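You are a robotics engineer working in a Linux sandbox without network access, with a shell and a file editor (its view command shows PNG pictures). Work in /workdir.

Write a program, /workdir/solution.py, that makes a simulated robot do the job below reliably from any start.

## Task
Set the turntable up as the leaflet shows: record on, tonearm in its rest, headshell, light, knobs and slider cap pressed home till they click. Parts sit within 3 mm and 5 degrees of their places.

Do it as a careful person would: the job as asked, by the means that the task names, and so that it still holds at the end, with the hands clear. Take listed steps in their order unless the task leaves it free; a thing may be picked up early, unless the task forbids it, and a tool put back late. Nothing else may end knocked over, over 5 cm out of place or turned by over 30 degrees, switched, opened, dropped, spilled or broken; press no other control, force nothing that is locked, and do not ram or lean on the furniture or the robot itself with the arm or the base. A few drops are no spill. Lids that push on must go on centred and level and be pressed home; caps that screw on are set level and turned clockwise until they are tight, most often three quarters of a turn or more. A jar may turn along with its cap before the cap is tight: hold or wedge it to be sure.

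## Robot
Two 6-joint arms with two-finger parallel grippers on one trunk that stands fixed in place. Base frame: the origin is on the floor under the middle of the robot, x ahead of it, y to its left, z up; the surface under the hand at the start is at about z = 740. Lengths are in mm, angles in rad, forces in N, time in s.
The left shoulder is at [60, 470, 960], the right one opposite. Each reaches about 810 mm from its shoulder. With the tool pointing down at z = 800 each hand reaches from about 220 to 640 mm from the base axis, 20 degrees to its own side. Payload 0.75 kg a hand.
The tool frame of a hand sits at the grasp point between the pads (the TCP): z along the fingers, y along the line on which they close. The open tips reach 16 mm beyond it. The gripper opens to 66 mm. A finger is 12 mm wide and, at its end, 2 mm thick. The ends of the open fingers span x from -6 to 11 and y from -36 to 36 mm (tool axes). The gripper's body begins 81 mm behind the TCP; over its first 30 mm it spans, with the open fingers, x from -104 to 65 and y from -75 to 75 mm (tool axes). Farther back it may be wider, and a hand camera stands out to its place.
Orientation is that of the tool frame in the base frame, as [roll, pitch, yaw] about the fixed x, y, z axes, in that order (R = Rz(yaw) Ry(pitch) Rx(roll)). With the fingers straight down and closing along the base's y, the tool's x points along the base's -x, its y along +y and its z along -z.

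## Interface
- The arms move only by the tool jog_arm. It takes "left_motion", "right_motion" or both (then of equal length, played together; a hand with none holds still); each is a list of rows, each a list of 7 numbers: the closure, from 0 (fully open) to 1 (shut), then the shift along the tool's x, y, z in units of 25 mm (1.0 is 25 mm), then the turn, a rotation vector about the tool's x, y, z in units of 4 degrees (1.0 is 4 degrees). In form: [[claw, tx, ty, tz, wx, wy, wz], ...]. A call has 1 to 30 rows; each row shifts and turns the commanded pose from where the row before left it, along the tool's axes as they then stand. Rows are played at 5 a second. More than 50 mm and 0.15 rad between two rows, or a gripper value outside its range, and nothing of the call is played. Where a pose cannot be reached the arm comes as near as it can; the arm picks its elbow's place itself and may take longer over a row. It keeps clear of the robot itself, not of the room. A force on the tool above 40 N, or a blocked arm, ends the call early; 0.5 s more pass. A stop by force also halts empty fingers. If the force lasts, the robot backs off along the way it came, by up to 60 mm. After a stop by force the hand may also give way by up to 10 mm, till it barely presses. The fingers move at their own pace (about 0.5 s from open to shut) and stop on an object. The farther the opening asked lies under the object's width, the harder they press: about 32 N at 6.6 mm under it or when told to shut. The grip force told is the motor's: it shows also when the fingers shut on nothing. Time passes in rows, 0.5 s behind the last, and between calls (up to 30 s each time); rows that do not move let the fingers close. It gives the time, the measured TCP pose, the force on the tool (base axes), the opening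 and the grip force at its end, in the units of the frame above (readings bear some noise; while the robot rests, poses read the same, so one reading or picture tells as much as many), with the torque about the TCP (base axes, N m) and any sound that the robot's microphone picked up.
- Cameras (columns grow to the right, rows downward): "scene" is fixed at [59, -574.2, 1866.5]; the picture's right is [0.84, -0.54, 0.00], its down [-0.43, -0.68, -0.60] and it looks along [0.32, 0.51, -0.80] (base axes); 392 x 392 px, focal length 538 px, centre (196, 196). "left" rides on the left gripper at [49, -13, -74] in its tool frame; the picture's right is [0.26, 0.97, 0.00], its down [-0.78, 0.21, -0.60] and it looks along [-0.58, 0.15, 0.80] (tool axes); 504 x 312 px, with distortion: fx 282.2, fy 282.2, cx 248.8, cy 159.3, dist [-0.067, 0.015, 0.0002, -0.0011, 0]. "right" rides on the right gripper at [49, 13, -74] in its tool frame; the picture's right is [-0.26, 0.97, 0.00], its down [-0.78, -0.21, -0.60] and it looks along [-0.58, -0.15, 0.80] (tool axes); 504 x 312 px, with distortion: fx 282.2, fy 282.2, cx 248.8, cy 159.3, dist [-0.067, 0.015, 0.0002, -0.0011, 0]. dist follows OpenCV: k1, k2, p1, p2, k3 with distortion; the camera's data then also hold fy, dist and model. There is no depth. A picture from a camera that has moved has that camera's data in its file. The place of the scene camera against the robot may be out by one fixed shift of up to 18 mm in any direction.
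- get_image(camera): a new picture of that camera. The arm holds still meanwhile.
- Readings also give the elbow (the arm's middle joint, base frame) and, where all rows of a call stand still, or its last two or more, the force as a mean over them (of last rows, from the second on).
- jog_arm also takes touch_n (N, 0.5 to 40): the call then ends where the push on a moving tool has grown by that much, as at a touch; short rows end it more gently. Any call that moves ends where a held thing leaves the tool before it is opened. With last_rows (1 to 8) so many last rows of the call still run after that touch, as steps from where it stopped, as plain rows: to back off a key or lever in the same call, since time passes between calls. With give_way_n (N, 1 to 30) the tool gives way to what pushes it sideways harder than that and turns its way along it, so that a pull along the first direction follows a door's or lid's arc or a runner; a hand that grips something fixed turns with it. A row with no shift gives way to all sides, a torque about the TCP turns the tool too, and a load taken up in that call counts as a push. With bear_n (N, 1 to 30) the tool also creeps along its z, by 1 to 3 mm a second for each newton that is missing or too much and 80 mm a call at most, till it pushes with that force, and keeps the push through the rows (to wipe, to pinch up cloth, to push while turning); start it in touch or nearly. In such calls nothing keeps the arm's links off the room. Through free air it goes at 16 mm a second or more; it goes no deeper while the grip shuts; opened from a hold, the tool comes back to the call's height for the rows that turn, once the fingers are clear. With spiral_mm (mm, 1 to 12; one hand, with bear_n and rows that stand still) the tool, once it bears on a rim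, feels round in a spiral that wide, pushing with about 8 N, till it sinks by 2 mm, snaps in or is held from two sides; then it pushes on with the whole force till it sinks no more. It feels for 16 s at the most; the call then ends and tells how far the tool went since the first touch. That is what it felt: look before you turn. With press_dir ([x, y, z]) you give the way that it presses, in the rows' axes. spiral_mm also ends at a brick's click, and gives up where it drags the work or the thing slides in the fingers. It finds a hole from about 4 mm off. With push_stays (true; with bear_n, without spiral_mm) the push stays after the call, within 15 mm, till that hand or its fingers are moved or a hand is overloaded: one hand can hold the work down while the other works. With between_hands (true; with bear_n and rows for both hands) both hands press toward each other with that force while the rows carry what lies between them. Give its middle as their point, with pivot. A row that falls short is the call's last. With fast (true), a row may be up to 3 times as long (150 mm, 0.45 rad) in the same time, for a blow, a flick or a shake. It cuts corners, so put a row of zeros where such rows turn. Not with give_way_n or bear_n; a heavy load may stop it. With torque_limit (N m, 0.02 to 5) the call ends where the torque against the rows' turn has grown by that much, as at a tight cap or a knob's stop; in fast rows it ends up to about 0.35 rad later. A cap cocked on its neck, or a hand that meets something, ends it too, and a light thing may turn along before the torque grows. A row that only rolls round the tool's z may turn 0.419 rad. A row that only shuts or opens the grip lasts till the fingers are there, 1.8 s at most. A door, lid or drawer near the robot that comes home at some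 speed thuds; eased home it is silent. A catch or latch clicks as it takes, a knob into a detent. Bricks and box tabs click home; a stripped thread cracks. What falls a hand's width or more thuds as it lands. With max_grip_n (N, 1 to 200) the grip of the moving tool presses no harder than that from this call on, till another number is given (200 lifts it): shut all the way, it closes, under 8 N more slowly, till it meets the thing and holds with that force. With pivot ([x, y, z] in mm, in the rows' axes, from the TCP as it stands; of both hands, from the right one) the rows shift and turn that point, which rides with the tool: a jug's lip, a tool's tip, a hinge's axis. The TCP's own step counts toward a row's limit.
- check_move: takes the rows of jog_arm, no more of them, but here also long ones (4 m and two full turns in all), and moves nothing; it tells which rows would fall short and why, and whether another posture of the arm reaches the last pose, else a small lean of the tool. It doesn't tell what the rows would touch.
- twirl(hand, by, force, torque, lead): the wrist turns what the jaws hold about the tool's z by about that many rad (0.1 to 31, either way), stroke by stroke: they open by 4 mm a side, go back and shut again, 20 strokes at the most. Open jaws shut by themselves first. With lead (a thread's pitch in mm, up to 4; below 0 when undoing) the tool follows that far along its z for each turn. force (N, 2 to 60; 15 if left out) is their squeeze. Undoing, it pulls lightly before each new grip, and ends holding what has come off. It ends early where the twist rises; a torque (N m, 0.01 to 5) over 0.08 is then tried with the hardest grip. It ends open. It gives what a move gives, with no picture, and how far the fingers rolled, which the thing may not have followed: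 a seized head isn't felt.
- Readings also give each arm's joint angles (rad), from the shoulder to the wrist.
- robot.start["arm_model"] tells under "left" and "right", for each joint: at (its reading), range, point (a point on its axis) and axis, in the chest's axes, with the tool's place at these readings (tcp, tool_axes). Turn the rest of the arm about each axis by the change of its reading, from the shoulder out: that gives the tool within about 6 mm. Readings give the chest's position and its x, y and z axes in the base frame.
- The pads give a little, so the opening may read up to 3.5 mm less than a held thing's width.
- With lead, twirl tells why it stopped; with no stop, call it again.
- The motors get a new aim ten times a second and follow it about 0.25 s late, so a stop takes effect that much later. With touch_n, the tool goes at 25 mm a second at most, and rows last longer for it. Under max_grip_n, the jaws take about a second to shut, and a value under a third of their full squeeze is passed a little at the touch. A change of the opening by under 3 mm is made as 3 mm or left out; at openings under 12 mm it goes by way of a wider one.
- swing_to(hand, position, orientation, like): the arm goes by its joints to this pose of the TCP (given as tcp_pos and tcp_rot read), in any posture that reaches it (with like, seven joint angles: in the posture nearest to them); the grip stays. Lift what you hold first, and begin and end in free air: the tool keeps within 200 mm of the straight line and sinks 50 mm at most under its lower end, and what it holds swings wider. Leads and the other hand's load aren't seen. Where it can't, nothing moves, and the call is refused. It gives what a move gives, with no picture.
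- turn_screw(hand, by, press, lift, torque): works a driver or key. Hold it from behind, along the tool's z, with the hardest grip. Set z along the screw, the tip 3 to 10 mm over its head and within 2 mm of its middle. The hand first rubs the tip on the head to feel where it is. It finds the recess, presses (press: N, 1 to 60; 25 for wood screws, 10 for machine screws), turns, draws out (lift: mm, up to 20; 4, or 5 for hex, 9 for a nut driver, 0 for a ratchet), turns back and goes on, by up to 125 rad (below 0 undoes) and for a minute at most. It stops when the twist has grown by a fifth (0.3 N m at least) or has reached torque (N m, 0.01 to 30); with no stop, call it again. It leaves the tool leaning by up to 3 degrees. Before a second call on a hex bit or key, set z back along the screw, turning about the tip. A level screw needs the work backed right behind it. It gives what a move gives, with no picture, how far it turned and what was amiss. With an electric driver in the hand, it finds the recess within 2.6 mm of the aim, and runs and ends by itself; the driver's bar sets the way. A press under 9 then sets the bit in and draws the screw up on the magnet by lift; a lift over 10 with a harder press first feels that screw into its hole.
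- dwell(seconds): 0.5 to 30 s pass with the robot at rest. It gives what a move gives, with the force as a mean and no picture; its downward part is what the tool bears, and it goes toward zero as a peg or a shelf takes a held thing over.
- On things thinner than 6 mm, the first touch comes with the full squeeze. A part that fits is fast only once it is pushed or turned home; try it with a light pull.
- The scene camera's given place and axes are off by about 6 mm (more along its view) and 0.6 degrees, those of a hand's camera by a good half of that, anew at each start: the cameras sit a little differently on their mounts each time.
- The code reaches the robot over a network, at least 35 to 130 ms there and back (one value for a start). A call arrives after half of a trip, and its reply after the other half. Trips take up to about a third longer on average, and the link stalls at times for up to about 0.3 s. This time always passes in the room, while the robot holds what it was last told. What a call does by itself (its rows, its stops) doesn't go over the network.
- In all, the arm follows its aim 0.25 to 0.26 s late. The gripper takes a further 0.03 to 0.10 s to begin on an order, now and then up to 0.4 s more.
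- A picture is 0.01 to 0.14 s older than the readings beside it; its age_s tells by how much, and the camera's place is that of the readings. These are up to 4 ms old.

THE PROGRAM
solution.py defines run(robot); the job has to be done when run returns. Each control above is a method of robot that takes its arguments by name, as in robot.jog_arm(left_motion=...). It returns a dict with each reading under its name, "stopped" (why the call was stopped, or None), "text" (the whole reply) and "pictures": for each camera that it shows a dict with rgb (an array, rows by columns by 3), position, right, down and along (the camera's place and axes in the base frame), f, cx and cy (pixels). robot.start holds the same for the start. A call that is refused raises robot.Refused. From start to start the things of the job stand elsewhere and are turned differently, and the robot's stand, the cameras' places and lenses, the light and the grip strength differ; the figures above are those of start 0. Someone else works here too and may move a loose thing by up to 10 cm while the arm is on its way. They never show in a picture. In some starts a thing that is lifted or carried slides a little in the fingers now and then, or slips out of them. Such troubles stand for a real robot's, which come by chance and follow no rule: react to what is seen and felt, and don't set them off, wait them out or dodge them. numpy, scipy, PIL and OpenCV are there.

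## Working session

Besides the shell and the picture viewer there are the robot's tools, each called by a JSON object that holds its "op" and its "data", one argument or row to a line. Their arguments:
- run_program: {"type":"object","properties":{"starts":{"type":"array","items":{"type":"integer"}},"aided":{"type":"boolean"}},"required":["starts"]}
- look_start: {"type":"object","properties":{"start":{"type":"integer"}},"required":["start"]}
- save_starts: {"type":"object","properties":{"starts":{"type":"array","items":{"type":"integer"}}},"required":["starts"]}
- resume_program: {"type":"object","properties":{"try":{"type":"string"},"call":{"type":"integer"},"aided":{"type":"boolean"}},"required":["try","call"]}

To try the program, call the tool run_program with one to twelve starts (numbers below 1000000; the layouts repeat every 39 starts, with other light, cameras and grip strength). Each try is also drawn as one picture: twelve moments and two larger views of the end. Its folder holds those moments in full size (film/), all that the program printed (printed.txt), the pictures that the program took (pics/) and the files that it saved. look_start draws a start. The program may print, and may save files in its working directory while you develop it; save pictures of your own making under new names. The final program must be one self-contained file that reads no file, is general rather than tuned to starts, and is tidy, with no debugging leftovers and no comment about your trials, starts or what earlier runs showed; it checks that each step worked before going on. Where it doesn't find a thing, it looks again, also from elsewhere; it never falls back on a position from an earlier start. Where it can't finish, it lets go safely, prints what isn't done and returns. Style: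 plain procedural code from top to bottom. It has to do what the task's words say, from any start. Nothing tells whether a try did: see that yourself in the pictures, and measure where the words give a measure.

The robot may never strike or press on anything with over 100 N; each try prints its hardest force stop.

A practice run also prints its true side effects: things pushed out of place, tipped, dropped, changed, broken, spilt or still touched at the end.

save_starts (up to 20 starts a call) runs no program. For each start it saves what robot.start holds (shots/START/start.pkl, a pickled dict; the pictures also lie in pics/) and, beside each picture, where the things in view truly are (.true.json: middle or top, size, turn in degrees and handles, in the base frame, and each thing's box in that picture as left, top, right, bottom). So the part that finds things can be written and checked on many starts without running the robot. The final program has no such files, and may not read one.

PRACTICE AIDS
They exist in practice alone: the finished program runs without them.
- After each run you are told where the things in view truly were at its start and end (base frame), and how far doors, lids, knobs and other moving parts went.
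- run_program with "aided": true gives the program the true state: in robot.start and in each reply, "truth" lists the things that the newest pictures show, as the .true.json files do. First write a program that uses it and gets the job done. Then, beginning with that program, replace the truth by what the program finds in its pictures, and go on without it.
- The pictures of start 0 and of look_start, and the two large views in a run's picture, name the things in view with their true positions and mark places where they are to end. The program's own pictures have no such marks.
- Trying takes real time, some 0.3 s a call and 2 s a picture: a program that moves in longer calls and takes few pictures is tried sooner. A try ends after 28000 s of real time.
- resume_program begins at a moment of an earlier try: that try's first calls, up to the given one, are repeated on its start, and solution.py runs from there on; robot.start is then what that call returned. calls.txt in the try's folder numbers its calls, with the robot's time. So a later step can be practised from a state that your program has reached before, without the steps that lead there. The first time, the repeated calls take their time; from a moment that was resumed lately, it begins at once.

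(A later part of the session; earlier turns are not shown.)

```bash
cd /workdir; cat src/40_kin.py src/50_move.py src/55_travel.py
```

```text
# ---------------------------------------------------------------- the arms' geometry

def link_frames(hand, q, true=True):
    """The frames of the six links and of the tool: as they truly stand, or as the motors read."""
    q = np.asarray(q, float) * JOINT_SIGNS[hand]
    errors = ARMS[hand].error_poses if true else [np.eye(4)] * 7
    T, frames = shift(SHOULDERS[hand]) @ errors[0], []
    for j, (offset, (a, b)) in enumerate(LINKS):
        joint = np.tile(shift(offset), q.shape[:-1] + (1, 1))
        joint[..., a, a] = joint[..., b, b] = np.cos(q[..., j])
        joint[..., b, a], joint[..., a, b] = np.sin(q[..., j]), -np.sin(q[..., j])
        T = T @ joint @ errors[j + 1]
        frames.append(T)
    return np.stack(frames + [T @ shift(0, 0, HAND_LENGTH)], -3)


def tool_pose(hand, q=None, true=True):
    return link_frames(hand, ARMS[hand].q if q is None else q, true)[..., 6, :, :]


def joint_axes(hand, frames):
    axes = np.stack([frames[..., j, :3, axis] for j, axis in enumerate(JOINT_AXES)], -2)
    return axes * JOINT_SIGNS[hand][:, None]


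def jacobian(hand, q, point=(0, 0, 0)):
    """How a point of the tool moves and turns with each joint, in the robot's axes."""
    frames = link_frames(hand, q)
    axes = joint_axes(hand, frames)
    lever = (frames[..., 6:, :3, :] @ np.r_[point, 1]) - frames[..., :6, :3, 3]
    return np.swapaxes(np.concatenate([np.cross(axes, lever), axes], -1), -1, -2)


def gap_between(A, B, point=(0, 0, 0)):
    """The shift of a point and the turn that lead from pose A to pose B, in the outer axes."""
    return np.r_[apply(B, point) - apply(A, point), step_of(B @ inv(A))[3:]]


def rough_joints(hand, T, wrist_side):
    """Joint readings for tool poses, good to a few mm, with the wrist bent to one side; NaN out of reach."""
    arm = ARMS[hand]
    T = inv(shift(SHOULDERS[hand]) @ arm.error_poses[0]) @ T
    x, y, z = np.moveaxis(T[..., :3, 3] - HAND_LENGTH * T[..., :3, 2], -1, 0)
    upper, fore = norm(LINKS[2][0]), norm(LINKS[3][0])
    crook = np.arctan2(LINKS[2][0][0], LINKS[2][0][2])
    cosine = (x * x + y * y + z * z - upper ** 2 - fore ** 2) / (2 * upper * fore)
    bend = np.where(np.abs(cosine) < np.cos(LEAST_BEND), np.arccos(np.clip(cosine, -1, 1)), np.nan)
    waist = np.arctan2(y, x)
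    lean = np.arctan2(np.hypot(x, y), z) - np.arctan2(fore * np.sin(bend), upper + fore * np.cos(bend))
    c, s = np.cos(lean + bend), np.sin(lean + bend)
    forearm_axes = np.array([[np.cos(waist) * c, np.sin(waist) * c, -s], [-np.sin(waist), np.cos(waist), 0 * s],
                             [np.cos(waist) * s, np.sin(waist) * s, c]])
    M = np.einsum("ij...,...jk->ik...", forearm_axes, T[..., :3, :3])
    q = np.stack([waist, lean - crook, bend + crook, np.arctan2(wrist_side * M[1, 2], wrist_side * M[0, 2]),
                  wrist_side * np.arccos(np.clip(M[2, 2], -1, 1)),
                  np.arctan2(wrist_side * M[2, 1], -wrist_side * M[2, 0])], -1)
    return (q - arm.errors[range(1, 7), 3 + JOINT_AXES]) * JOINT_SIGNS[hand]


def exact_joints(hand, T, q):
    """The joint readings near q at which the tool stands at T."""
    scale = np.repeat([1, 200], 3)
    for _ in range(4):
        J = jacobian(hand, q) * scale[:, None]
        step = np.linalg.solve(J.T @ J + np.eye(6), J.T @ (gap_between(tool_pose(hand, q), T) * scale))
        q = q + step * min(1, 0.3 / (np.abs(step).max() + 1e-9))
    return q


def joint_room(hand, q):
    """How far the joints are from their limits and the wrist from standing straight."""
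    low, high = ARMS[hand].limits.T
    room = np.minimum(np.minimum(q - low, high - q).min(-1), np.abs(q[..., 4]) - 0.15)
    return np.nan_to_num(room, nan=-1)


def sag(hand, q):
    """How far the joints give under the arm's own weight."""
    frames = link_frames(hand, q)
    axes, torque = joint_axes(hand, frames), 0
    for link, mass, middle in MASSES:
        lever = frames[..., link, None, :3, :] @ np.r_[middle, 1] - frames[..., :6, :3, 3]
        torque = torque - 9.81e-3 * mass * np.cross(axes, lever)[..., 2] * (np.arange(6) <= link)
    return torque * SAG


def camera_pose(hand):
    """Where the camera truly sits in the tool's frame."""
    return ARMS[hand].camera @ ARMS[hand].error_poses[7]


def sighting_slopes(hand, q, stand):
    """How the seen pose of a stand of the base (or of the fingers, for None) changes with the unknowns."""
    frames = link_frames(hand, q)
    eye = frames[6] @ camera_pose(hand)
    thing = frames[6] if stand is None else JOB.stands[stand]
    arm_slopes = np.zeros((6, 2, 8, 6))
    for k, frame in enumerate([shift(SHOULDERS[hand]), *frames[:6], eye]):
        if stand is not None or k == 7:
            arm_slopes[:, list(ARMS).index(hand), k] = -carry_matrix(inv(thing) @ frame)
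    stand_slopes = np.zeros((6, len(JOB.stands), 3))
    if stand is not None:
        stand_slopes[:, stand] = np.eye(6)[:, [0, 1, 5]]
    noise = carry_matrix(inv(thing) @ frames[6]) * np.repeat([0.15, 0.0005], 3)
    return inv(eye) @ thing, np.c_[arm_slopes.reshape(6, -1), stand_slopes.reshape(6, -1)], noise @ noise.T


def calibrate():
    """Fits the errors of the arms' mounts, links and cameras to all sightings of the fingers and of the base."""
    weights = 1 / np.r_[np.tile(ERROR_SPREADS.ravel(), 2), np.tile([30, 30, 0.15], len(JOB.stands))] ** 2
    for turn in range(4):
        errors = np.ravel([arm.errors for arm in ARMS.values()])
        H, pull = np.diag(weights), -weights * np.r_[errors, np.zeros(3 * len(JOB.stands))]
        for s in JOB.sightings:
            expected, A, noise = sighting_slopes(s["hand"], s["q"], s["stand"])
            miss = step_of(inv(s["T"]) @ expected)
            W = np.linalg.inv(np.linalg.inv(s["information"] + 1e-6 * np.eye(6)) + noise)
            s["misfit"] = miss @ W @ miss
            W = W / (1 + s["misfit"] / 30) if turn > 1 else W
            H, pull = H + A.T @ W @ A, pull - A.T @ W @ miss
        step = np.linalg.solve(H, pull)
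        for arm, change in zip(ARMS.values(), step[:len(errors)].reshape(2, 8, 6)):
            arm.errors = arm.errors + change
            arm.error_poses = [step_pose(e) for e in arm.errors]
        JOB.stands = [T @ step_pose([dx, dy, 0, 0, 0, yaw])
                      for T, (dx, dy, yaw) in zip(JOB.stands, step[len(errors):].reshape(-1, 3))]
    JOB.doubt = np.linalg.inv(H)


# ---------------------------------------------------------------- moving the arms

def read_pose(reply, hand):
    return pose(Rotation.from_euler("xyz", reply[hand + "_tcp_rot"]).as_matrix(), reply[hand + "_tcp_pos"])


def listen(reply):
    """Notes when the part that is being fitted has clicked home."""
    if "snap" in str(reply.get("heard")):
        JOB.clicked.add(JOB.part)
    return reply


def take_readings(reply):
    """Notes a reply. The joint readings are coarse, so they are fused with the finer pose reading."""
    for hand, arm in ARMS.items():
        q = np.delete(reply[hand + "_joint angles"], 2)
        J, weights = jacobian(hand, q), np.repeat([1 / 0.1 ** 2, 1 / 0.001 ** 2], 3)
        miss = gap_between(tool_pose(hand, q, true=False), read_pose(reply, hand))
        arm.q = q + np.linalg.solve((J.T * weights) @ J + np.eye(6) / 0.00055 ** 2, (J.T * weights) @ miss)
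        arm.width = reply[hand + "_gripper_width"]
        arm.force = np.array(reply.get(hand + "_mean force", reply[hand + "_ft_force"]))
    JOB.reply = reply
    return listen(reply)


def play(hand, aims, rest=3, **options):
    """Sends the arm through joint aims, one row each, and lets it come to rest."""
    arm = ARMS[hand]
    poses = tool_pose(hand, np.array([arm.aim, *aims]), true=False)
    steps = [step_of(inv(a) @ b) / ROW_UNITS for a, b in zip(poses, poses[1:])] + rest * [np.zeros(6)]
    rows = [[float(arm.claw), *step.tolist()] for step in steps]
    for first in range(0, len(rows), 30):
        reply = take_readings(JOB.robot.jog_arm(**{hand + "_motion": rows[first:first + 30]}, **options))
        if reply["stopped"]:
            break
    if reply["stopped"] or "bear_n" in options:
        arm.aim, arm.aim_is_sure = arm.q - sag(hand, arm.q), False
    elif len(aims):
        arm.aim = aims[-1]
    return reply


def aim_for(hand, q, way):
    """The aim that brings the joints to q when they go the given way: it leads them by their sag and friction."""
    return q - sag(hand, q) - ARMS[hand].bias + FRICTION * way


def learn_bias(hand, before, way):
    """Notes what sag and friction leave unexplained in the joints that have just moved the way they were driven."""
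    arm = ARMS[hand]
    slipped = ((arm.q - before) * way > 0.002) & arm.aim_is_sure
    arm.bias = np.clip(arm.bias + 0.55 * slipped * (aim_for(hand, arm.q, way) - arm.aim), -0.03, 0.03)


def glide(hand, T, pace=12, rest=3, free=True):
    """Moves the tool straight to T at about pace mm a row. If it is free of any touch, the joints' bias is learnt."""
    arm = ARMS[hand]
    start, path = tool_pose(hand), [arm.q]
    gap = gap_between(start, T)
    count = int(max(norm(gap[:3]) / pace, norm(gap[3:]) / 0.07)) + 1
    shares = np.arange(1, count + 1) / count
    for s in shares:
        path.append(exact_joints(hand, pose(rot(s * gap[3:]) @ start[:3, :3], start[:3, 3] + s * gap[:3]), path[-1]))
    path = np.array(path)
    if joint_room(hand, path[-1]) < -0.1 or norm(gap_between(tool_pose(hand, path[-1]), T)[:3]) > 4:
        raise Setback("a pose is out of reach")
    ways = np.tanh(np.diff(path, axis=0) * count / 0.0015)
    if play(hand, aim_for(hand, path[1:], ways), rest)["stopped"]:
        raise Setback(f"the hand was stopped: {JOB.reply['stopped']}")
    if free:
        learn_bias(hand, path[0], ways[-1])


def settle(hand, T, point, within, axis=np.zeros(3), tries=6, free=True):
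    """Nudges the tool till the given point of it lies where T has it. Small misses along the axis don't count."""
    arm = ARMS[hand]
    for attempt in range(tries + 1):
        gap = gap_between(tool_pose(hand), T, point)
        gap[:3] -= axis * np.clip(gap[:3] @ axis, -1, 1)
        if norm(gap[:3]) < within and norm(gap[3:]) < 0.02 or attempt == tries:
            return norm(gap[:3])
        J = jacobian(hand, arm.q, point) * np.repeat([1, 40], 3)[:, None]
        damping = np.diag([15, 15, 15, 90, 90, 20]) ** 2
        step = 0.8 * np.linalg.solve(J.T @ J + damping, J.T @ (gap * np.repeat([1, 40], 3)))
        way, before = np.sign(step) * (np.abs(step) * norm(J.T) > 0.2), arm.q
        aim = aim_for(hand, arm.q + step, 0.85 * way)
        aim = np.where(way * (aim - arm.aim) < np.abs(step), arm.aim + step * np.abs(way), aim)
        if play(hand, [aim], rest=2)["stopped"]:
            raise Setback(f"the hand was stopped: {JOB.reply['stopped']}")
        if free:
            learn_bias(hand, before, way)


def swing(hand, q, halvings=3):
    """Moves the arm by its joints to the readings q, in stretches that each keep close to a straight line."""
    arm = ARMS[hand]
    arm.retreat = None
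    aim = np.clip(aim_for(hand, q, np.tanh((q - arm.q) / 0.05)), *arm.limits.T)
    path = tool_pose(hand, np.linspace(arm.aim, aim, 9), true=False)
    at = path[:, :3, 3]
    if not halvings or norm(at - np.linspace(at[0], at[-1], 9)).max() < 110 and at[:, 2].min() > at[[0, -1], 2].min() - 30:
        try:
            reply = take_readings(JOB.robot.swing_to(
                hand=hand, position=at[-1].tolist(), like=np.insert(aim, 2, 0).tolist(),
                orientation=Rotation.from_matrix(path[-1, :3, :3]).as_euler("xyz").tolist()))
        except JOB.robot.Refused as refusal:
            if not halvings:
                raise Setback(f"a swing was refused: {refusal}") from None
        else:
            arm.aim, arm.aim_is_sure = aim, not reply["stopped"]
            if reply["stopped"]:
                arm.aim = arm.q - sag(hand, arm.q)
                raise Setback(f"a swing was stopped: {reply['stopped']}")
            return
    middles = arm.q + np.outer([0.5, 0.4, 0.6, 0.3, 0.7, 0.2, 0.8], q - arm.q)
    swing(hand, middles[np.minimum(np.abs(middles[:, 4]), 0.3).argmax()], halvings - 1)
    swing(hand, q, halvings - 1)


def withdraw(hand):
    """Takes a hand back out of close quarters, by the way that was noted for it."""
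    arm = ARMS[hand]
    if arm.retreat is not None:
        T, arm.retreat = arm.retreat, None
        glide(hand, T, pace=6, free=False)


def set_opening(hand, width, **options):
    ARMS[hand].claw = float(np.clip(1 - width / FULL_OPENING, 0, 1))
    return play(hand, [], rest=3, **options)


def take_picture(hand):
    """A picture of a hand's camera, with the camera's true place."""
    return make_view(hand, listen(JOB.robot.get_image(camera=hand))["pictures"][hand])


def make_view(hand, picture):
    arm = ARMS[hand]
    rgb = np.asarray(picture["rgb"])
    return dict(hand=hand, q=arm.q, width=arm.width, rgb=rgb, image=rgb.astype(np.float32), f=picture["f"],
                fy=picture.get("fy", picture["f"]), cx=picture["cx"] - 0.5, cy=picture["cy"] - 0.5,
                dist=np.array(picture.get("dist", np.zeros(5)), float), T=tool_pose(hand) @ camera_pose(hand))


def wake_up(robot):
    """Sets up what is known about the arms from the start's readings."""
    JOB.robot, JOB.sightings, JOB.stands, JOB.seated, JOB.part, JOB.handled = robot, [], [], {}, None, set()
    JOB.clicked, JOB.ends_known, JOB.last_seen = set(), set(), {}
    JOB.evidence, JOB.bare_table, JOB.table_colour = {}, np.zeros((0, 2)), 140 * TABLE_TINT
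    for notes in (PLACES, STOWAGE, THINGS):
        notes.clear()
    for hand in SHOULDERS:
        picture = robot.start["pictures"][hand]
        eye = pose(squared_up(np.c_[picture["right"], picture["down"], picture["along"]]), picture["position"])
        ARMS[hand] = SimpleNamespace(
            limits=np.delete(robot.start["arm_model"][hand]["range"], 2, 0), errors=np.zeros((8, 6)),
            error_poses=[np.eye(4)] * 8, camera=inv(read_pose(robot.start, hand)) @ eye,
            claw=0.0, bias=np.zeros(6), aim_is_sure=False, held=None, hold=None, retreat=None, mishaps=0)
    take_readings(robot.start)
    for hand, arm in ARMS.items():
        arm.aim = arm.q - sag(hand, arm.q)


# ---------------------------------------------------------------- keeping clear of things

def clearance(centres, radii, skip=(), table=True):
    """For each set of spheres, the least gap to the table, the robot's trunk and the things on the table."""
    x, y, z = np.moveaxis(centres, -1, 0)
    trunk = np.minimum(np.hypot(np.maximum(x - TRUNK_FRONT, 0), np.maximum(np.abs(y) - 350, 0)),
                       np.hypot(np.maximum(x - STAND_FRONT, 0), np.maximum(z - STAND_TOP, 0)))
    gaps = np.minimum(z - TABLE * table - radii, 5 * (trunk - radii))
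    radii = np.broadcast_to(radii, gaps.shape)
    for name, T in PLACES.items():
        if name not in skip:
            form, local = SHAPES[name], apply(inv(T), centres)
            near = norm(local - form["middle"]) - radii < form["radius"] + 30
            local, sizes, least = local[near], radii[near], gaps[near]
            for s in form["solids"] if len(local) else ():
                close = norm(local - s["middle"]) - sizes < s["radius"] + 30
                least[close] = np.minimum(least[close], distance_to(s, local[close]) - sizes[close])
            gaps[near] = least
    return np.minimum(gaps.min(-1), 30)


def hand_clearance(hand, poses, width, skip=()):
    spheres = hand_spheres(hand, width)
    return clearance(spheres[:, :3] @ np.swapaxes(poses[:, :3, :3], 1, 2) + poses[:, None, :3, 3], spheres[:, 3], skip)


def forearm_centres(frames):
    return frames[:, 2, None, :3, 3] + frames[:, 2, None, :3, 2] * np.arange(0, 300, 50)[:, None]


def arm_spheres(hand, q):
    """The centres and radii of spheres round the forearm, the hand and what it holds."""
    arm, frames = ARMS[hand], link_frames(hand, q)
    spheres = hand_spheres(hand, arm.width)
    if arm.held:
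        points = SHAPES[arm.held]["points"]
        points = points[np.unique(np.round(points / 12), axis=0, return_index=True)[1]]
        spheres = np.vstack([spheres, np.c_[apply(arm.hold, points), np.zeros(len(points))]])
    centres = spheres[:, :3] @ np.swapaxes(frames[:, 6, :3, :3], 1, 2) + frames[:, 6, None, :3, 3]
    return np.concatenate([centres, forearm_centres(frames)], 1), np.r_[spheres[:, 3], np.full(6, FOREARM_RADIUS)]


def arm_clearance(hand, q):
    """The least gap round an arm for each set of joint readings, the other arm included."""
    centres, radii = arm_spheres(hand, q)
    others, sizes = arm_spheres(OTHER[hand], ARMS[OTHER[hand]].q[None])
    others, sizes = others[0, sizes > 15], sizes[sizes > 15]
    apart = (norm(centres[:, ::3, None] - others) - radii[::3, None] - sizes).min((1, 2)) - 15
    return np.minimum(clearance(centres, radii), apart)


def swing_is_clear(hand, a, b, ends):
    """Whether a swing keeps its distance. Near the given ends (place, gap) of the way it may pass closer."""
    path = np.linspace(a, b, int(np.abs(b - a).max() / 0.04) + 3)
    at = tool_pose(hand, path)[:, :3, 3]
    wanted = np.min([np.full(len(at), 22.0)] + [gap - 2 + 0.25 * norm(at - place) for place, gap in ends], 0)
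    return all((arm_clearance(hand, path[k::4]) > wanted[k::4]).all() for k in (2, 0, 1, 3) if k < len(path))


def find_way(hand, goal):
    """Joint readings to swing through on the way to the goal, or None."""
    start = ARMS[hand].q
    pair = np.array([start, goal])
    ends = list(zip(tool_pose(hand, pair)[:, :3, 3], arm_clearance(hand, pair)))
    lifts = [size * np.array(way) for size in (0.12, 0.25, 0.45, 0.7)
             for way in ((0, -1, 0.5, 0, 0, 0), (0, -1, 0, 0, 0, 0), (0, -1, 1, 0, 0, 0))]
    middle = (start + goal) / 2
    ways = [[]] + [[q + lift] for lift in lifts for q in (middle, goal, start)]
    ways += [[start + lift, goal + lift] for lift in lifts]
    rng = np.random.default_rng(0)
    ways += [[start + lifts[rng.integers(12)], middle + lifts[6] + rng.normal(0, 0.4, 6), goal + lifts[rng.integers(12)]]
             for _ in range(60)]
    for way in ways:
        stops = [start, *way, goal]
        if all(joint_room(hand, q) > 0.03 for q in way) and all(
                swing_is_clear(hand, a, b, ends) for a, b in zip(stops, stops[1:])):
            return stops[1:]
    return None


def parking_joints(hand):
    """A posture high up and to the side, with the hand turned about as it is now."""
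    q = ARMS[hand].q
    return np.array([-0.1, -0.55, 1.75, 0, 1.45, np.clip(q[5], -2.6, 2.6)])


def travel(hand, goal):
    """Takes an arm to the joint readings, round the things on the table. The other arm makes room if it has to."""
    way = find_way(hand, goal)
    other = OTHER[hand]
    if way is None and norm(ARMS[other].q - parking_joints(other)) > 0.2:
        for q in find_way(other, parking_joints(other)) or []:
            swing(other, q)
        way = find_way(hand, goal)
    if way is None:
        raise Setback("no clear way for the arm")
    for q in way:
        swing(hand, q)


def go_to(hand, T, like):
    travel(hand, exact_joints(hand, T, like))
    play(hand, [], rest=3)


def park(hand):
    if norm(ARMS[hand].q - parking_joints(hand)) > 0.2:
        travel(hand, parking_joints(hand))


def tool_turn(azimuth, tilt, spin):
    """A tool that leans from straight down toward the azimuth. With no spin its camera is on the near side."""
    return rz(azimuth) @ ry(180 - tilt) @ rz(spin)


def go_to_best(hand, poses, costs, gap):
    """Takes the tool to the cheapest pose that is in reach and has the gap round it. Gives that pose, or None."""
    q = np.vstack([rough_joints(hand, poses, side) for side in (1, -1)])
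    costs = np.tile(costs, 2) + 0.15 * np.abs(q - ARMS[hand].q).sum(1) + 0.3 * np.abs(q[:, 3])
    order = np.argsort(costs)
    order = order[joint_room(hand, q[order]) > 0.1][:400]
    free = (k for k in order if arm_clearance(hand, q[k][None])[0] > gap)
    for k in islice(free, 8):
        with suppress(Setback):
            go_to(hand, poses[k % len(poses)], q[k])
            return poses[k % len(poses)]
    return None


def go_to_view(hand, target, distance, turns, costs):
    """Takes the camera to the cheapest free view of the target, with one of the given turns of the tool."""
    spot = apply(camera_pose(hand), distance * VIEW_AIM)
    return go_to_best(hand, np.array([pose(R, target - R @ spot) for R in turns]), costs, 20) is not None


def downward_turns(hand, target):
    """Turns of the tool with which a hand may work at a point."""
    azimuth = heading(target - SHOULDERS[hand])
    return np.array([tool_turn(azimuth + a, tilt, spin)
                     for a, tilt, spin in product(range(-40, 41, 20), range(0, 61, 10), range(0, 360, 30))])


def nearer_first(point):
    return sorted(ARMS, key=lambda hand: -point[1] * SHOULDERS[hand][1])


def watch(hand, target, distance, line=-UP):
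    """Takes a camera to a view of the target that is as nearly along the line as can be."""
    turns = downward_turns(hand, target)
    return go_to_view(hand, target, distance, turns, 4 * norm(turns @ camera_pose(hand)[:3, :3] @ VIEW_AIM - unit(line)))
```

```bash
cd /workdir; cat src/60_sight.py src/65_find.py src/67_survey.py
```

```text
# ---------------------------------------------------------------- measuring things that are about where expected

def holder(name):
    return next((hand for hand, arm in ARMS.items() if arm.held == name), None)


def blockers_in(view, but):
    """The fingers and all things other than the named ones, as they stand in a camera's frame."""
    eye = inv(view["T"])
    found = [(finger_shape(view["width"]), inv(camera_pose(view["hand"])), 0.8)]
    found += [(SHAPES[name], eye @ T, -0.5 if name == "base" else 0.3) for name, T in PLACES.items()
              if name not in (*but, "unseen")]
    for hand, arm in ARMS.items():
        if arm.held not in (None, *but):
            found.append((SHAPES[arm.held], eye @ tool_pose(hand) @ arm.hold, 1.5))
        if hand != view["hand"]:
            found.append((finger_shape(arm.width), eye @ tool_pose(hand), 2))
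    return found


def add_sighting(view, found, stand):
    JOB.sightings.append(dict(hand=view["hand"], q=view["q"], stand=stand, T=found["T"], information=found["information"]))
    calibrate()
    view["T"] = tool_pose(view["hand"], view["q"]) @ camera_pose(view["hand"])
    if JOB.stands:
        note_base()


def add_stand(T):
    """Notes that the base now stands somewhere else."""
    JOB.stands.append(pose(rz(heading(T[:3, 0])), [*T[:2, 3], TABLE]))


def sight_fingers(view):
    """Measures how the camera sits against the fingers."""
    eye = ARMS[view["hand"]].camera
    found = fit(view, finger_shape(view["width"]), inv(eye), carry_matrix(eye) * ERROR_SPREADS[7], tries=4000)
    if found["support"] > 0.7:
        add_sighting(view, found, None)
    return found["support"] > 0.7


def note_base():
    """Brings the base and the parts that sit on it up to date."""
    PLACES["base"] = JOB.stands[-1]
    for name, T in JOB.seated.items():
        PLACES[name] = PLACES["base"] @ T


def sight_base(view):
    """The base's pose as this picture shows it, or as noted if it shows little of it. The calibration learns from it."""
    expected, A, noise = sighting_slopes(view["hand"], view["q"], len(JOB.stands) - 1)
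    blockers = blockers_in(view, ["base"])
    for slide in (0, 7):
        spread = np.linalg.cholesky(2 * A @ JOB.doubt @ A.T + 16 * noise + slide ** 2 * np.diag([1, 1, 0, 0, 0, 3e-5]))
        found = fit(view, SHAPES["base"], expected, spread, blockers, tries=6000, keep=3)
        trace("base", view, found)
        if found["count"] < 60:
            break
        if found["support"] > 0.7 and (slide or found["surprise"] < 4):
            if slide:
                add_stand(view["T"] @ found["T"])
            if slide or found["count"] > 100:
                found = refine(view, SHAPES["base"], found["T"], found["T"], 3 * spread, blockers, (1, 0.7))
                add_sighting(view, found, len(JOB.stands) - 1)
            return view["T"] @ found["T"]
    if found["count"] > 90 and found["support"] < 0.5:
        raise Missing("base")
    return PLACES["base"]


def measure(view, name, T, axes, sizes, tries=2500, through=()):
    """Fits a thing whose pose T is known to within the sizes: three shifts and three turns in the frame axes."""
    spread = carry_matrix(inv(T) @ axes) * sizes
    found = fit(view, SHAPES[name], inv(view["T"]) @ T, spread, blockers_in(view, [name, *through]), tries)
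    trace(name, view, found)
    return SimpleNamespace(T=view["T"] @ found["T"], support=found["support"], count=found["count"], fit=found,
                           evidence=found["evidence"], good=found["support"] > 0.6 and found["count"] > 25)


def measure_lying(view, name, T, doubt, turn, tries=2500, through=()):
    """Fits a thing that rests on something level, within doubt mm and turn rad of T."""
    tilt = 0.03 if name in DISCS else 0.008
    return measure(view, name, T, shift(apply(T, SHAPES[name]["middle"])), [doubt, doubt, 1, tilt, tilt, turn], tries, through)


def sight_lying(view, name):
    """Measures a thing that lies near its noted place, and notes the new one."""
    for doubt, turn in ((3, 0.06), (7, 0.2)):
        found = measure_lying(view, name, PLACES[name], doubt, turn)
        if found.good:
            PLACES[name], JOB.evidence[name] = found.T, found.evidence
            return
    raise Missing(name)


def sight_held(view, hand):
    """Measures how a part sits in a hand."""
    arm, tool = ARMS[hand], tool_pose(hand)
    for sizes in ([2, 0.6, 2, 0.025, 0.06, 0.025], [6, 1, 6, 0.12, 0.3, 0.15]):
        found = measure(view, arm.held, tool @ arm.hold, tool @ shift(TIP - [0, 0, 5]), sizes)
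        if found.good:
            trace("hold", change=step_of(inv(tool) @ found.T @ inv(arm.hold)))
            arm.hold = inv(tool) @ found.T
            return True
    return False


# ---------------------------------------------------------------- finding things wherever they lie

def colour_patches(view):
    """The hulls of the patches of each colour, once the picture is balanced on the table's own, and the table's pixels."""
    hue, depth, level = cv2.split(cv2.cvtColor(view["image"], cv2.COLOR_RGB2HSV))
    table = (np.abs(hue - 45) < 20) & (np.abs(depth - 0.3) < 0.2) & (level > 45)
    if table.sum() > 3000:
        JOB.table_colour = np.median(view["image"][table], 0)
    balanced = cv2.GaussianBlur(view["image"], (0, 0), 0.6) / JOB.table_colour * TABLE_TINT
    hsv = cv2.cvtColor(balanced.astype(np.float32), cv2.COLOR_RGB2HSV)
    hsv[..., 0] = (hsv[..., 0] + 30) % 360 - 30
    patches, table = {}, cv2.inRange(hsv, *TABLE_PAINT)
    for colour, mask in [(colour, cv2.inRange(hsv, low, high)) for colour, low, high in PAINTS] + [("odd", ~table)]:
        contours = cv2.findContours(cv2.morphologyEx(mask, cv2.MORPH_OPEN, np.ones((2, 2))), cv2.RETR_CCOMP,
                                    cv2.CHAIN_APPROX_SIMPLE)[0]
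        patches.setdefault(colour, []).extend(cv2.convexHull(c)[:, 0].astype(np.float32) - 1
                                              for c in contours if cv2.contourArea(c, True) < -15)
    return patches, cv2.erode(table, np.ones((7, 7)))


def middle_of(hull):
    m = cv2.moments(hull)
    return np.array([m["m10"], m["m01"]]) / m["m00"]


def on_level(view, pixel, z):
    """Where the sight line of a pixel meets a level plane."""
    line = view["T"][:3, :3] @ rays(view, pixel)[0]
    return view["T"][:3, 3] + line * (z - view["T"][2, 3]) / min(line[2], -0.05)


def find_base(view):
    """Finds the base anew, by the row of coloured rings round its knobs' shafts."""
    patches = colour_patches(view)[0]
    rings = [[on_level(view, middle_of(hull), TABLE + DECK) for hull in patches[colour]] for colour in KNOB_SPOTS]
    for red, yellow, blue in product(*rings):
        if abs(norm(red - blue) - 100) < 18 and norm(red + blue - 2 * yellow) < 22:
            row = pose(rz(heading(red - blue) - 90), (red + yellow + blue) / 3)
            found = measure(view, "base", row @ inv(shift(*KNOB_SPOTS["yellow"], DECK)), row,
                            [3, 3, 3, 0.03, 0.03, 0.04], tries=6000)
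            if found.support > 0.7 and found.count > 100:
                add_stand(found.T)
                add_sighting(view, found.fit, len(JOB.stands) - 1)
                return True
    return False


def on_base(X):
    return bool((np.abs(apply(inv(PLACES["base"]), X)[:2]) < (160, 110)).all())


def patch_poses(view, hull, name, dropped):
    """The poses in which a thing would best fill a patch of its colour."""
    points, area, pixel, rated = SHAPES[name]["painted"], cv2.contourArea(hull), middle_of(hull), []
    middle, eye = (points.min(0) + points.max(0)) / 2, inv(view["T"])
    for rest in SHAPES[name]["rests"][:None if dropped else 1]:
        mark = apply(rest, middle)
        floor = TABLE + DECK * (dropped and on_base(on_level(view, pixel, TABLE + DECK + mark[2])))
        at = on_level(view, pixel, floor + mark[2])
        span = 360 // SHAPES[name]["order"] if abs(rest[2, 2]) > 0.99 else 360
        share = area / np.pi / (view["f"] * norm(points - middle).max() / apply(eye, at)[2]) ** 2
        for turn in range(0, span, 15) if abs(at[0] - 480) < 330 and abs(at[1]) < 600 and 0.04 < share < 1.7 else ():
            T = pose(rz(turn), at) @ shift(-mark) @ rest
            drawn = cv2.convexHull(project(view, apply(eye @ T, points)).astype(np.float32))
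            shared = cv2.intersectConvexConvex(drawn, hull)[0]
            rated.append((shared / (area + cv2.contourArea(drawn) - shared), T))
    rated.sort(key=lambda r: -r[0])
    return [T for share, T in rated[:4] if share > max(0.5, rated[0][0] - 0.12)]


def guesses(view, patches, name):
    """Poses at which a thing may stand, with how far off they may be in mm and in rad."""
    if name in PLACES:
        yield PLACES[name], 3, 0.06
    for thing, stand, T in STOWAGE:
        if name == thing and stand in PLACES:
            yield PLACES[stand] @ T, 5, 0.04
        if name == stand == "rack" and thing in PLACES and abs(PLACES[thing][2, 2]) < 0.3:
            yield pose(rz(heading(PLACES[thing][:3, 2]) + 90), PLACES[thing][:3, 3]) @ shift(-T[:3, 3]), 5, 0.04
    if name == "leaflet":
        for y in (-100, 0, 100):
            yield pose(rz(-90), PLACES["base"][:3, 3] + (280, y, 0)), 35, 0.12
    form = SHAPES[name]
    for hull in patches.get(form["paint"], ()):
        for T in patch_poses(view, hull, name, name in JOB.handled):
            yield T, 2 + form["radius"] / 20, 0.15


def is_near(name, A, B):
    """Whether two poses of a thing are about the same."""
    form = SHAPES[name]
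    axes = [2] if form["order"] > 6 else [0, 2]
    return norm(apply(A, form["middle"]) - apply(B, form["middle"])) < 4 and norm((A - B)[:3, axes].T).max() < 0.2


def overlap(name, T, other):
    """Whether a thing at T would stand where another one is noted."""
    if other == name or any({name, other} == {thing, stand} for thing, stand, _ in STOWAGE):
        return False
    middle = apply(inv(PLACES[other]) @ T, SHAPES[name]["middle"])[None]
    return min(distance_to(s, middle)[0] for s in SHAPES[other]["solids"]) < 4


def take_stock(view, names):
    """Notes the loose things that a picture shows better than they were seen before, and where it shows the table."""
    patches, bare = colour_patches(view)
    for name in names:
        tried = []
        for T, doubt, turn in guesses(view, patches, name) if name not in JOB.seated and not holder(name) else ():
            rivals = [other for other in PLACES if overlap(name, T, other)]
            if any(other not in JOB.evidence for other in rivals) or any(is_near(name, T, other) for other in tried):
                continue
            found = measure_lying(view, name, T, doubt, turn, int(150 * doubt), rivals)
            tried += [found.T if found.good else T]
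            if found.support > LEAST_SUPPORT.get(name, 0.7) and found.evidence > max(
                    JOB.evidence.get(other, LEAST_EVIDENCE) for other in [name, *rivals]):
                for other in rivals:
                    forget(other)
                PLACES[name], JOB.evidence[name] = found.T, found.evidence
                JOB.ends_known.discard(name)
    grid = np.array(list(product(range(100, 900, 10), range(-600, 600, 10), [TABLE])))
    pixels = project(view, apply(inv(view["T"]), grid))
    JOB.bare_table = np.vstack([JOB.bare_table, grid[in_picture(view, pixels) & (pick_pixels(bare, pixels) > 250), :2]])


def forget(name):
    JOB.ends_known.discard(name)
    if name in PLACES:
        JOB.last_seen[name] = PLACES[name]
    for notes in (PLACES, JOB.evidence, JOB.seated):
        notes.pop(name, None)


def views_of(spots, distance=400, line=-UP):
    """Pictures of spots on the table from well above, each taken by the nearer of the empty hands."""
    for x, y in spots:
        for hand in nearer_first((x, y)):
            if not ARMS[hand].held:
                if ARMS[hand].claw:
                    set_opening(hand, FULL_OPENING)
                if watch(hand, np.array([x, y, TABLE]), distance, line):
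                    yield take_picture(hand)
                    break


def search_spots(near):
    """Spots from which the whole table is seen, beginning with the given one and those nearest to it."""
    return [tuple(near[:2]), *sorted(SURVEY, key=lambda spot: norm(spot - near[:2]))]


def tell_ends_apart(name):
    """Looks closely at both ends of a lying part, to tell its top from its foot."""
    middle = apply(PLACES[name], SHAPES[name]["middle"])
    poses, votes = [PLACES[name], shift(middle) @ pose(rz(180)) @ shift(-middle) @ PLACES[name]], np.zeros(2)
    for side in (1, -1):
        for view in views_of([middle[:2]], 200, side * poses[0][:3, 2] - UP):
            votes += [measure_lying(view, name, T, 3, 0.08).evidence for T in poses]
    trace("ends", votes=votes)
    PLACES[name] = poses[votes.argmax()]
    if votes.max() < 20:
        raise Missing(name)
    JOB.ends_known.add(name)


def look_for_base(near):
    for distance in (400, 340):
        if any(find_base(view) for view in views_of(search_spots(near), distance)):
            return
    raise Setback("the base isn't to be seen")


def look_for(name, near):
    """Looks for a part, first round the given point and then all over the table, and notes all else that shows."""
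    JOB.evidence = dict.fromkeys(JOB.evidence, LEAST_EVIDENCE)
    for distance, line in ((340, -UP), (280, (0.5, 0, -1)), (400, (-0.3, 0, -1))):
        for view in views_of(search_spots(near), distance, line):
            sight_base(view)
            take_stock(view, THINGS)
            if name in PLACES:
                return
    raise Setback(f"the {name} isn't to be seen")


def tour(hand):
    """Looks at the base from several sides and in several postures, to learn how the arm truly stands."""
    park(OTHER[hand])
    nudges = list(product(range(-30, 31, 15), (-10, 0, 10, 20), (-20, 0, 20)))
    for spot, distance, side, tilt, spin in TOUR:
        target = apply(PLACES["base"], (*spot, DECK))
        azimuth = heading(target - SHOULDERS[hand]) + side
        turns = [tool_turn(azimuth + a, tilt + b, spin + c) for a, b, c in nudges]
        if go_to_view(hand, target, distance, turns, np.abs(nudges) @ [1, 2, 1] / 15):
            view = take_picture(hand)
            try:
                sight_base(view)
            except Missing:
                if not find_base(view):
                    look_for_base(target)


def get_bearings():
    """Finds the base, calibrates both arms on it and notes what lies on the table."""
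    PLACES["unseen"] = shift(0, 0, TABLE)
    for hand in ARMS:
        sight_fingers(make_view(hand, JOB.robot.start["pictures"][hand]))
    look_for_base(np.array([500, -60]))
    for hand in ("right", "left"):
        tour(hand)
    views = list(views_of(SURVEY))
    del PLACES["unseen"]
    for view in views:
        take_stock(view, THINGS)
    for view in views:
        take_stock(view, [name for name in THINGS if name not in PLACES or name == "rack"])
```

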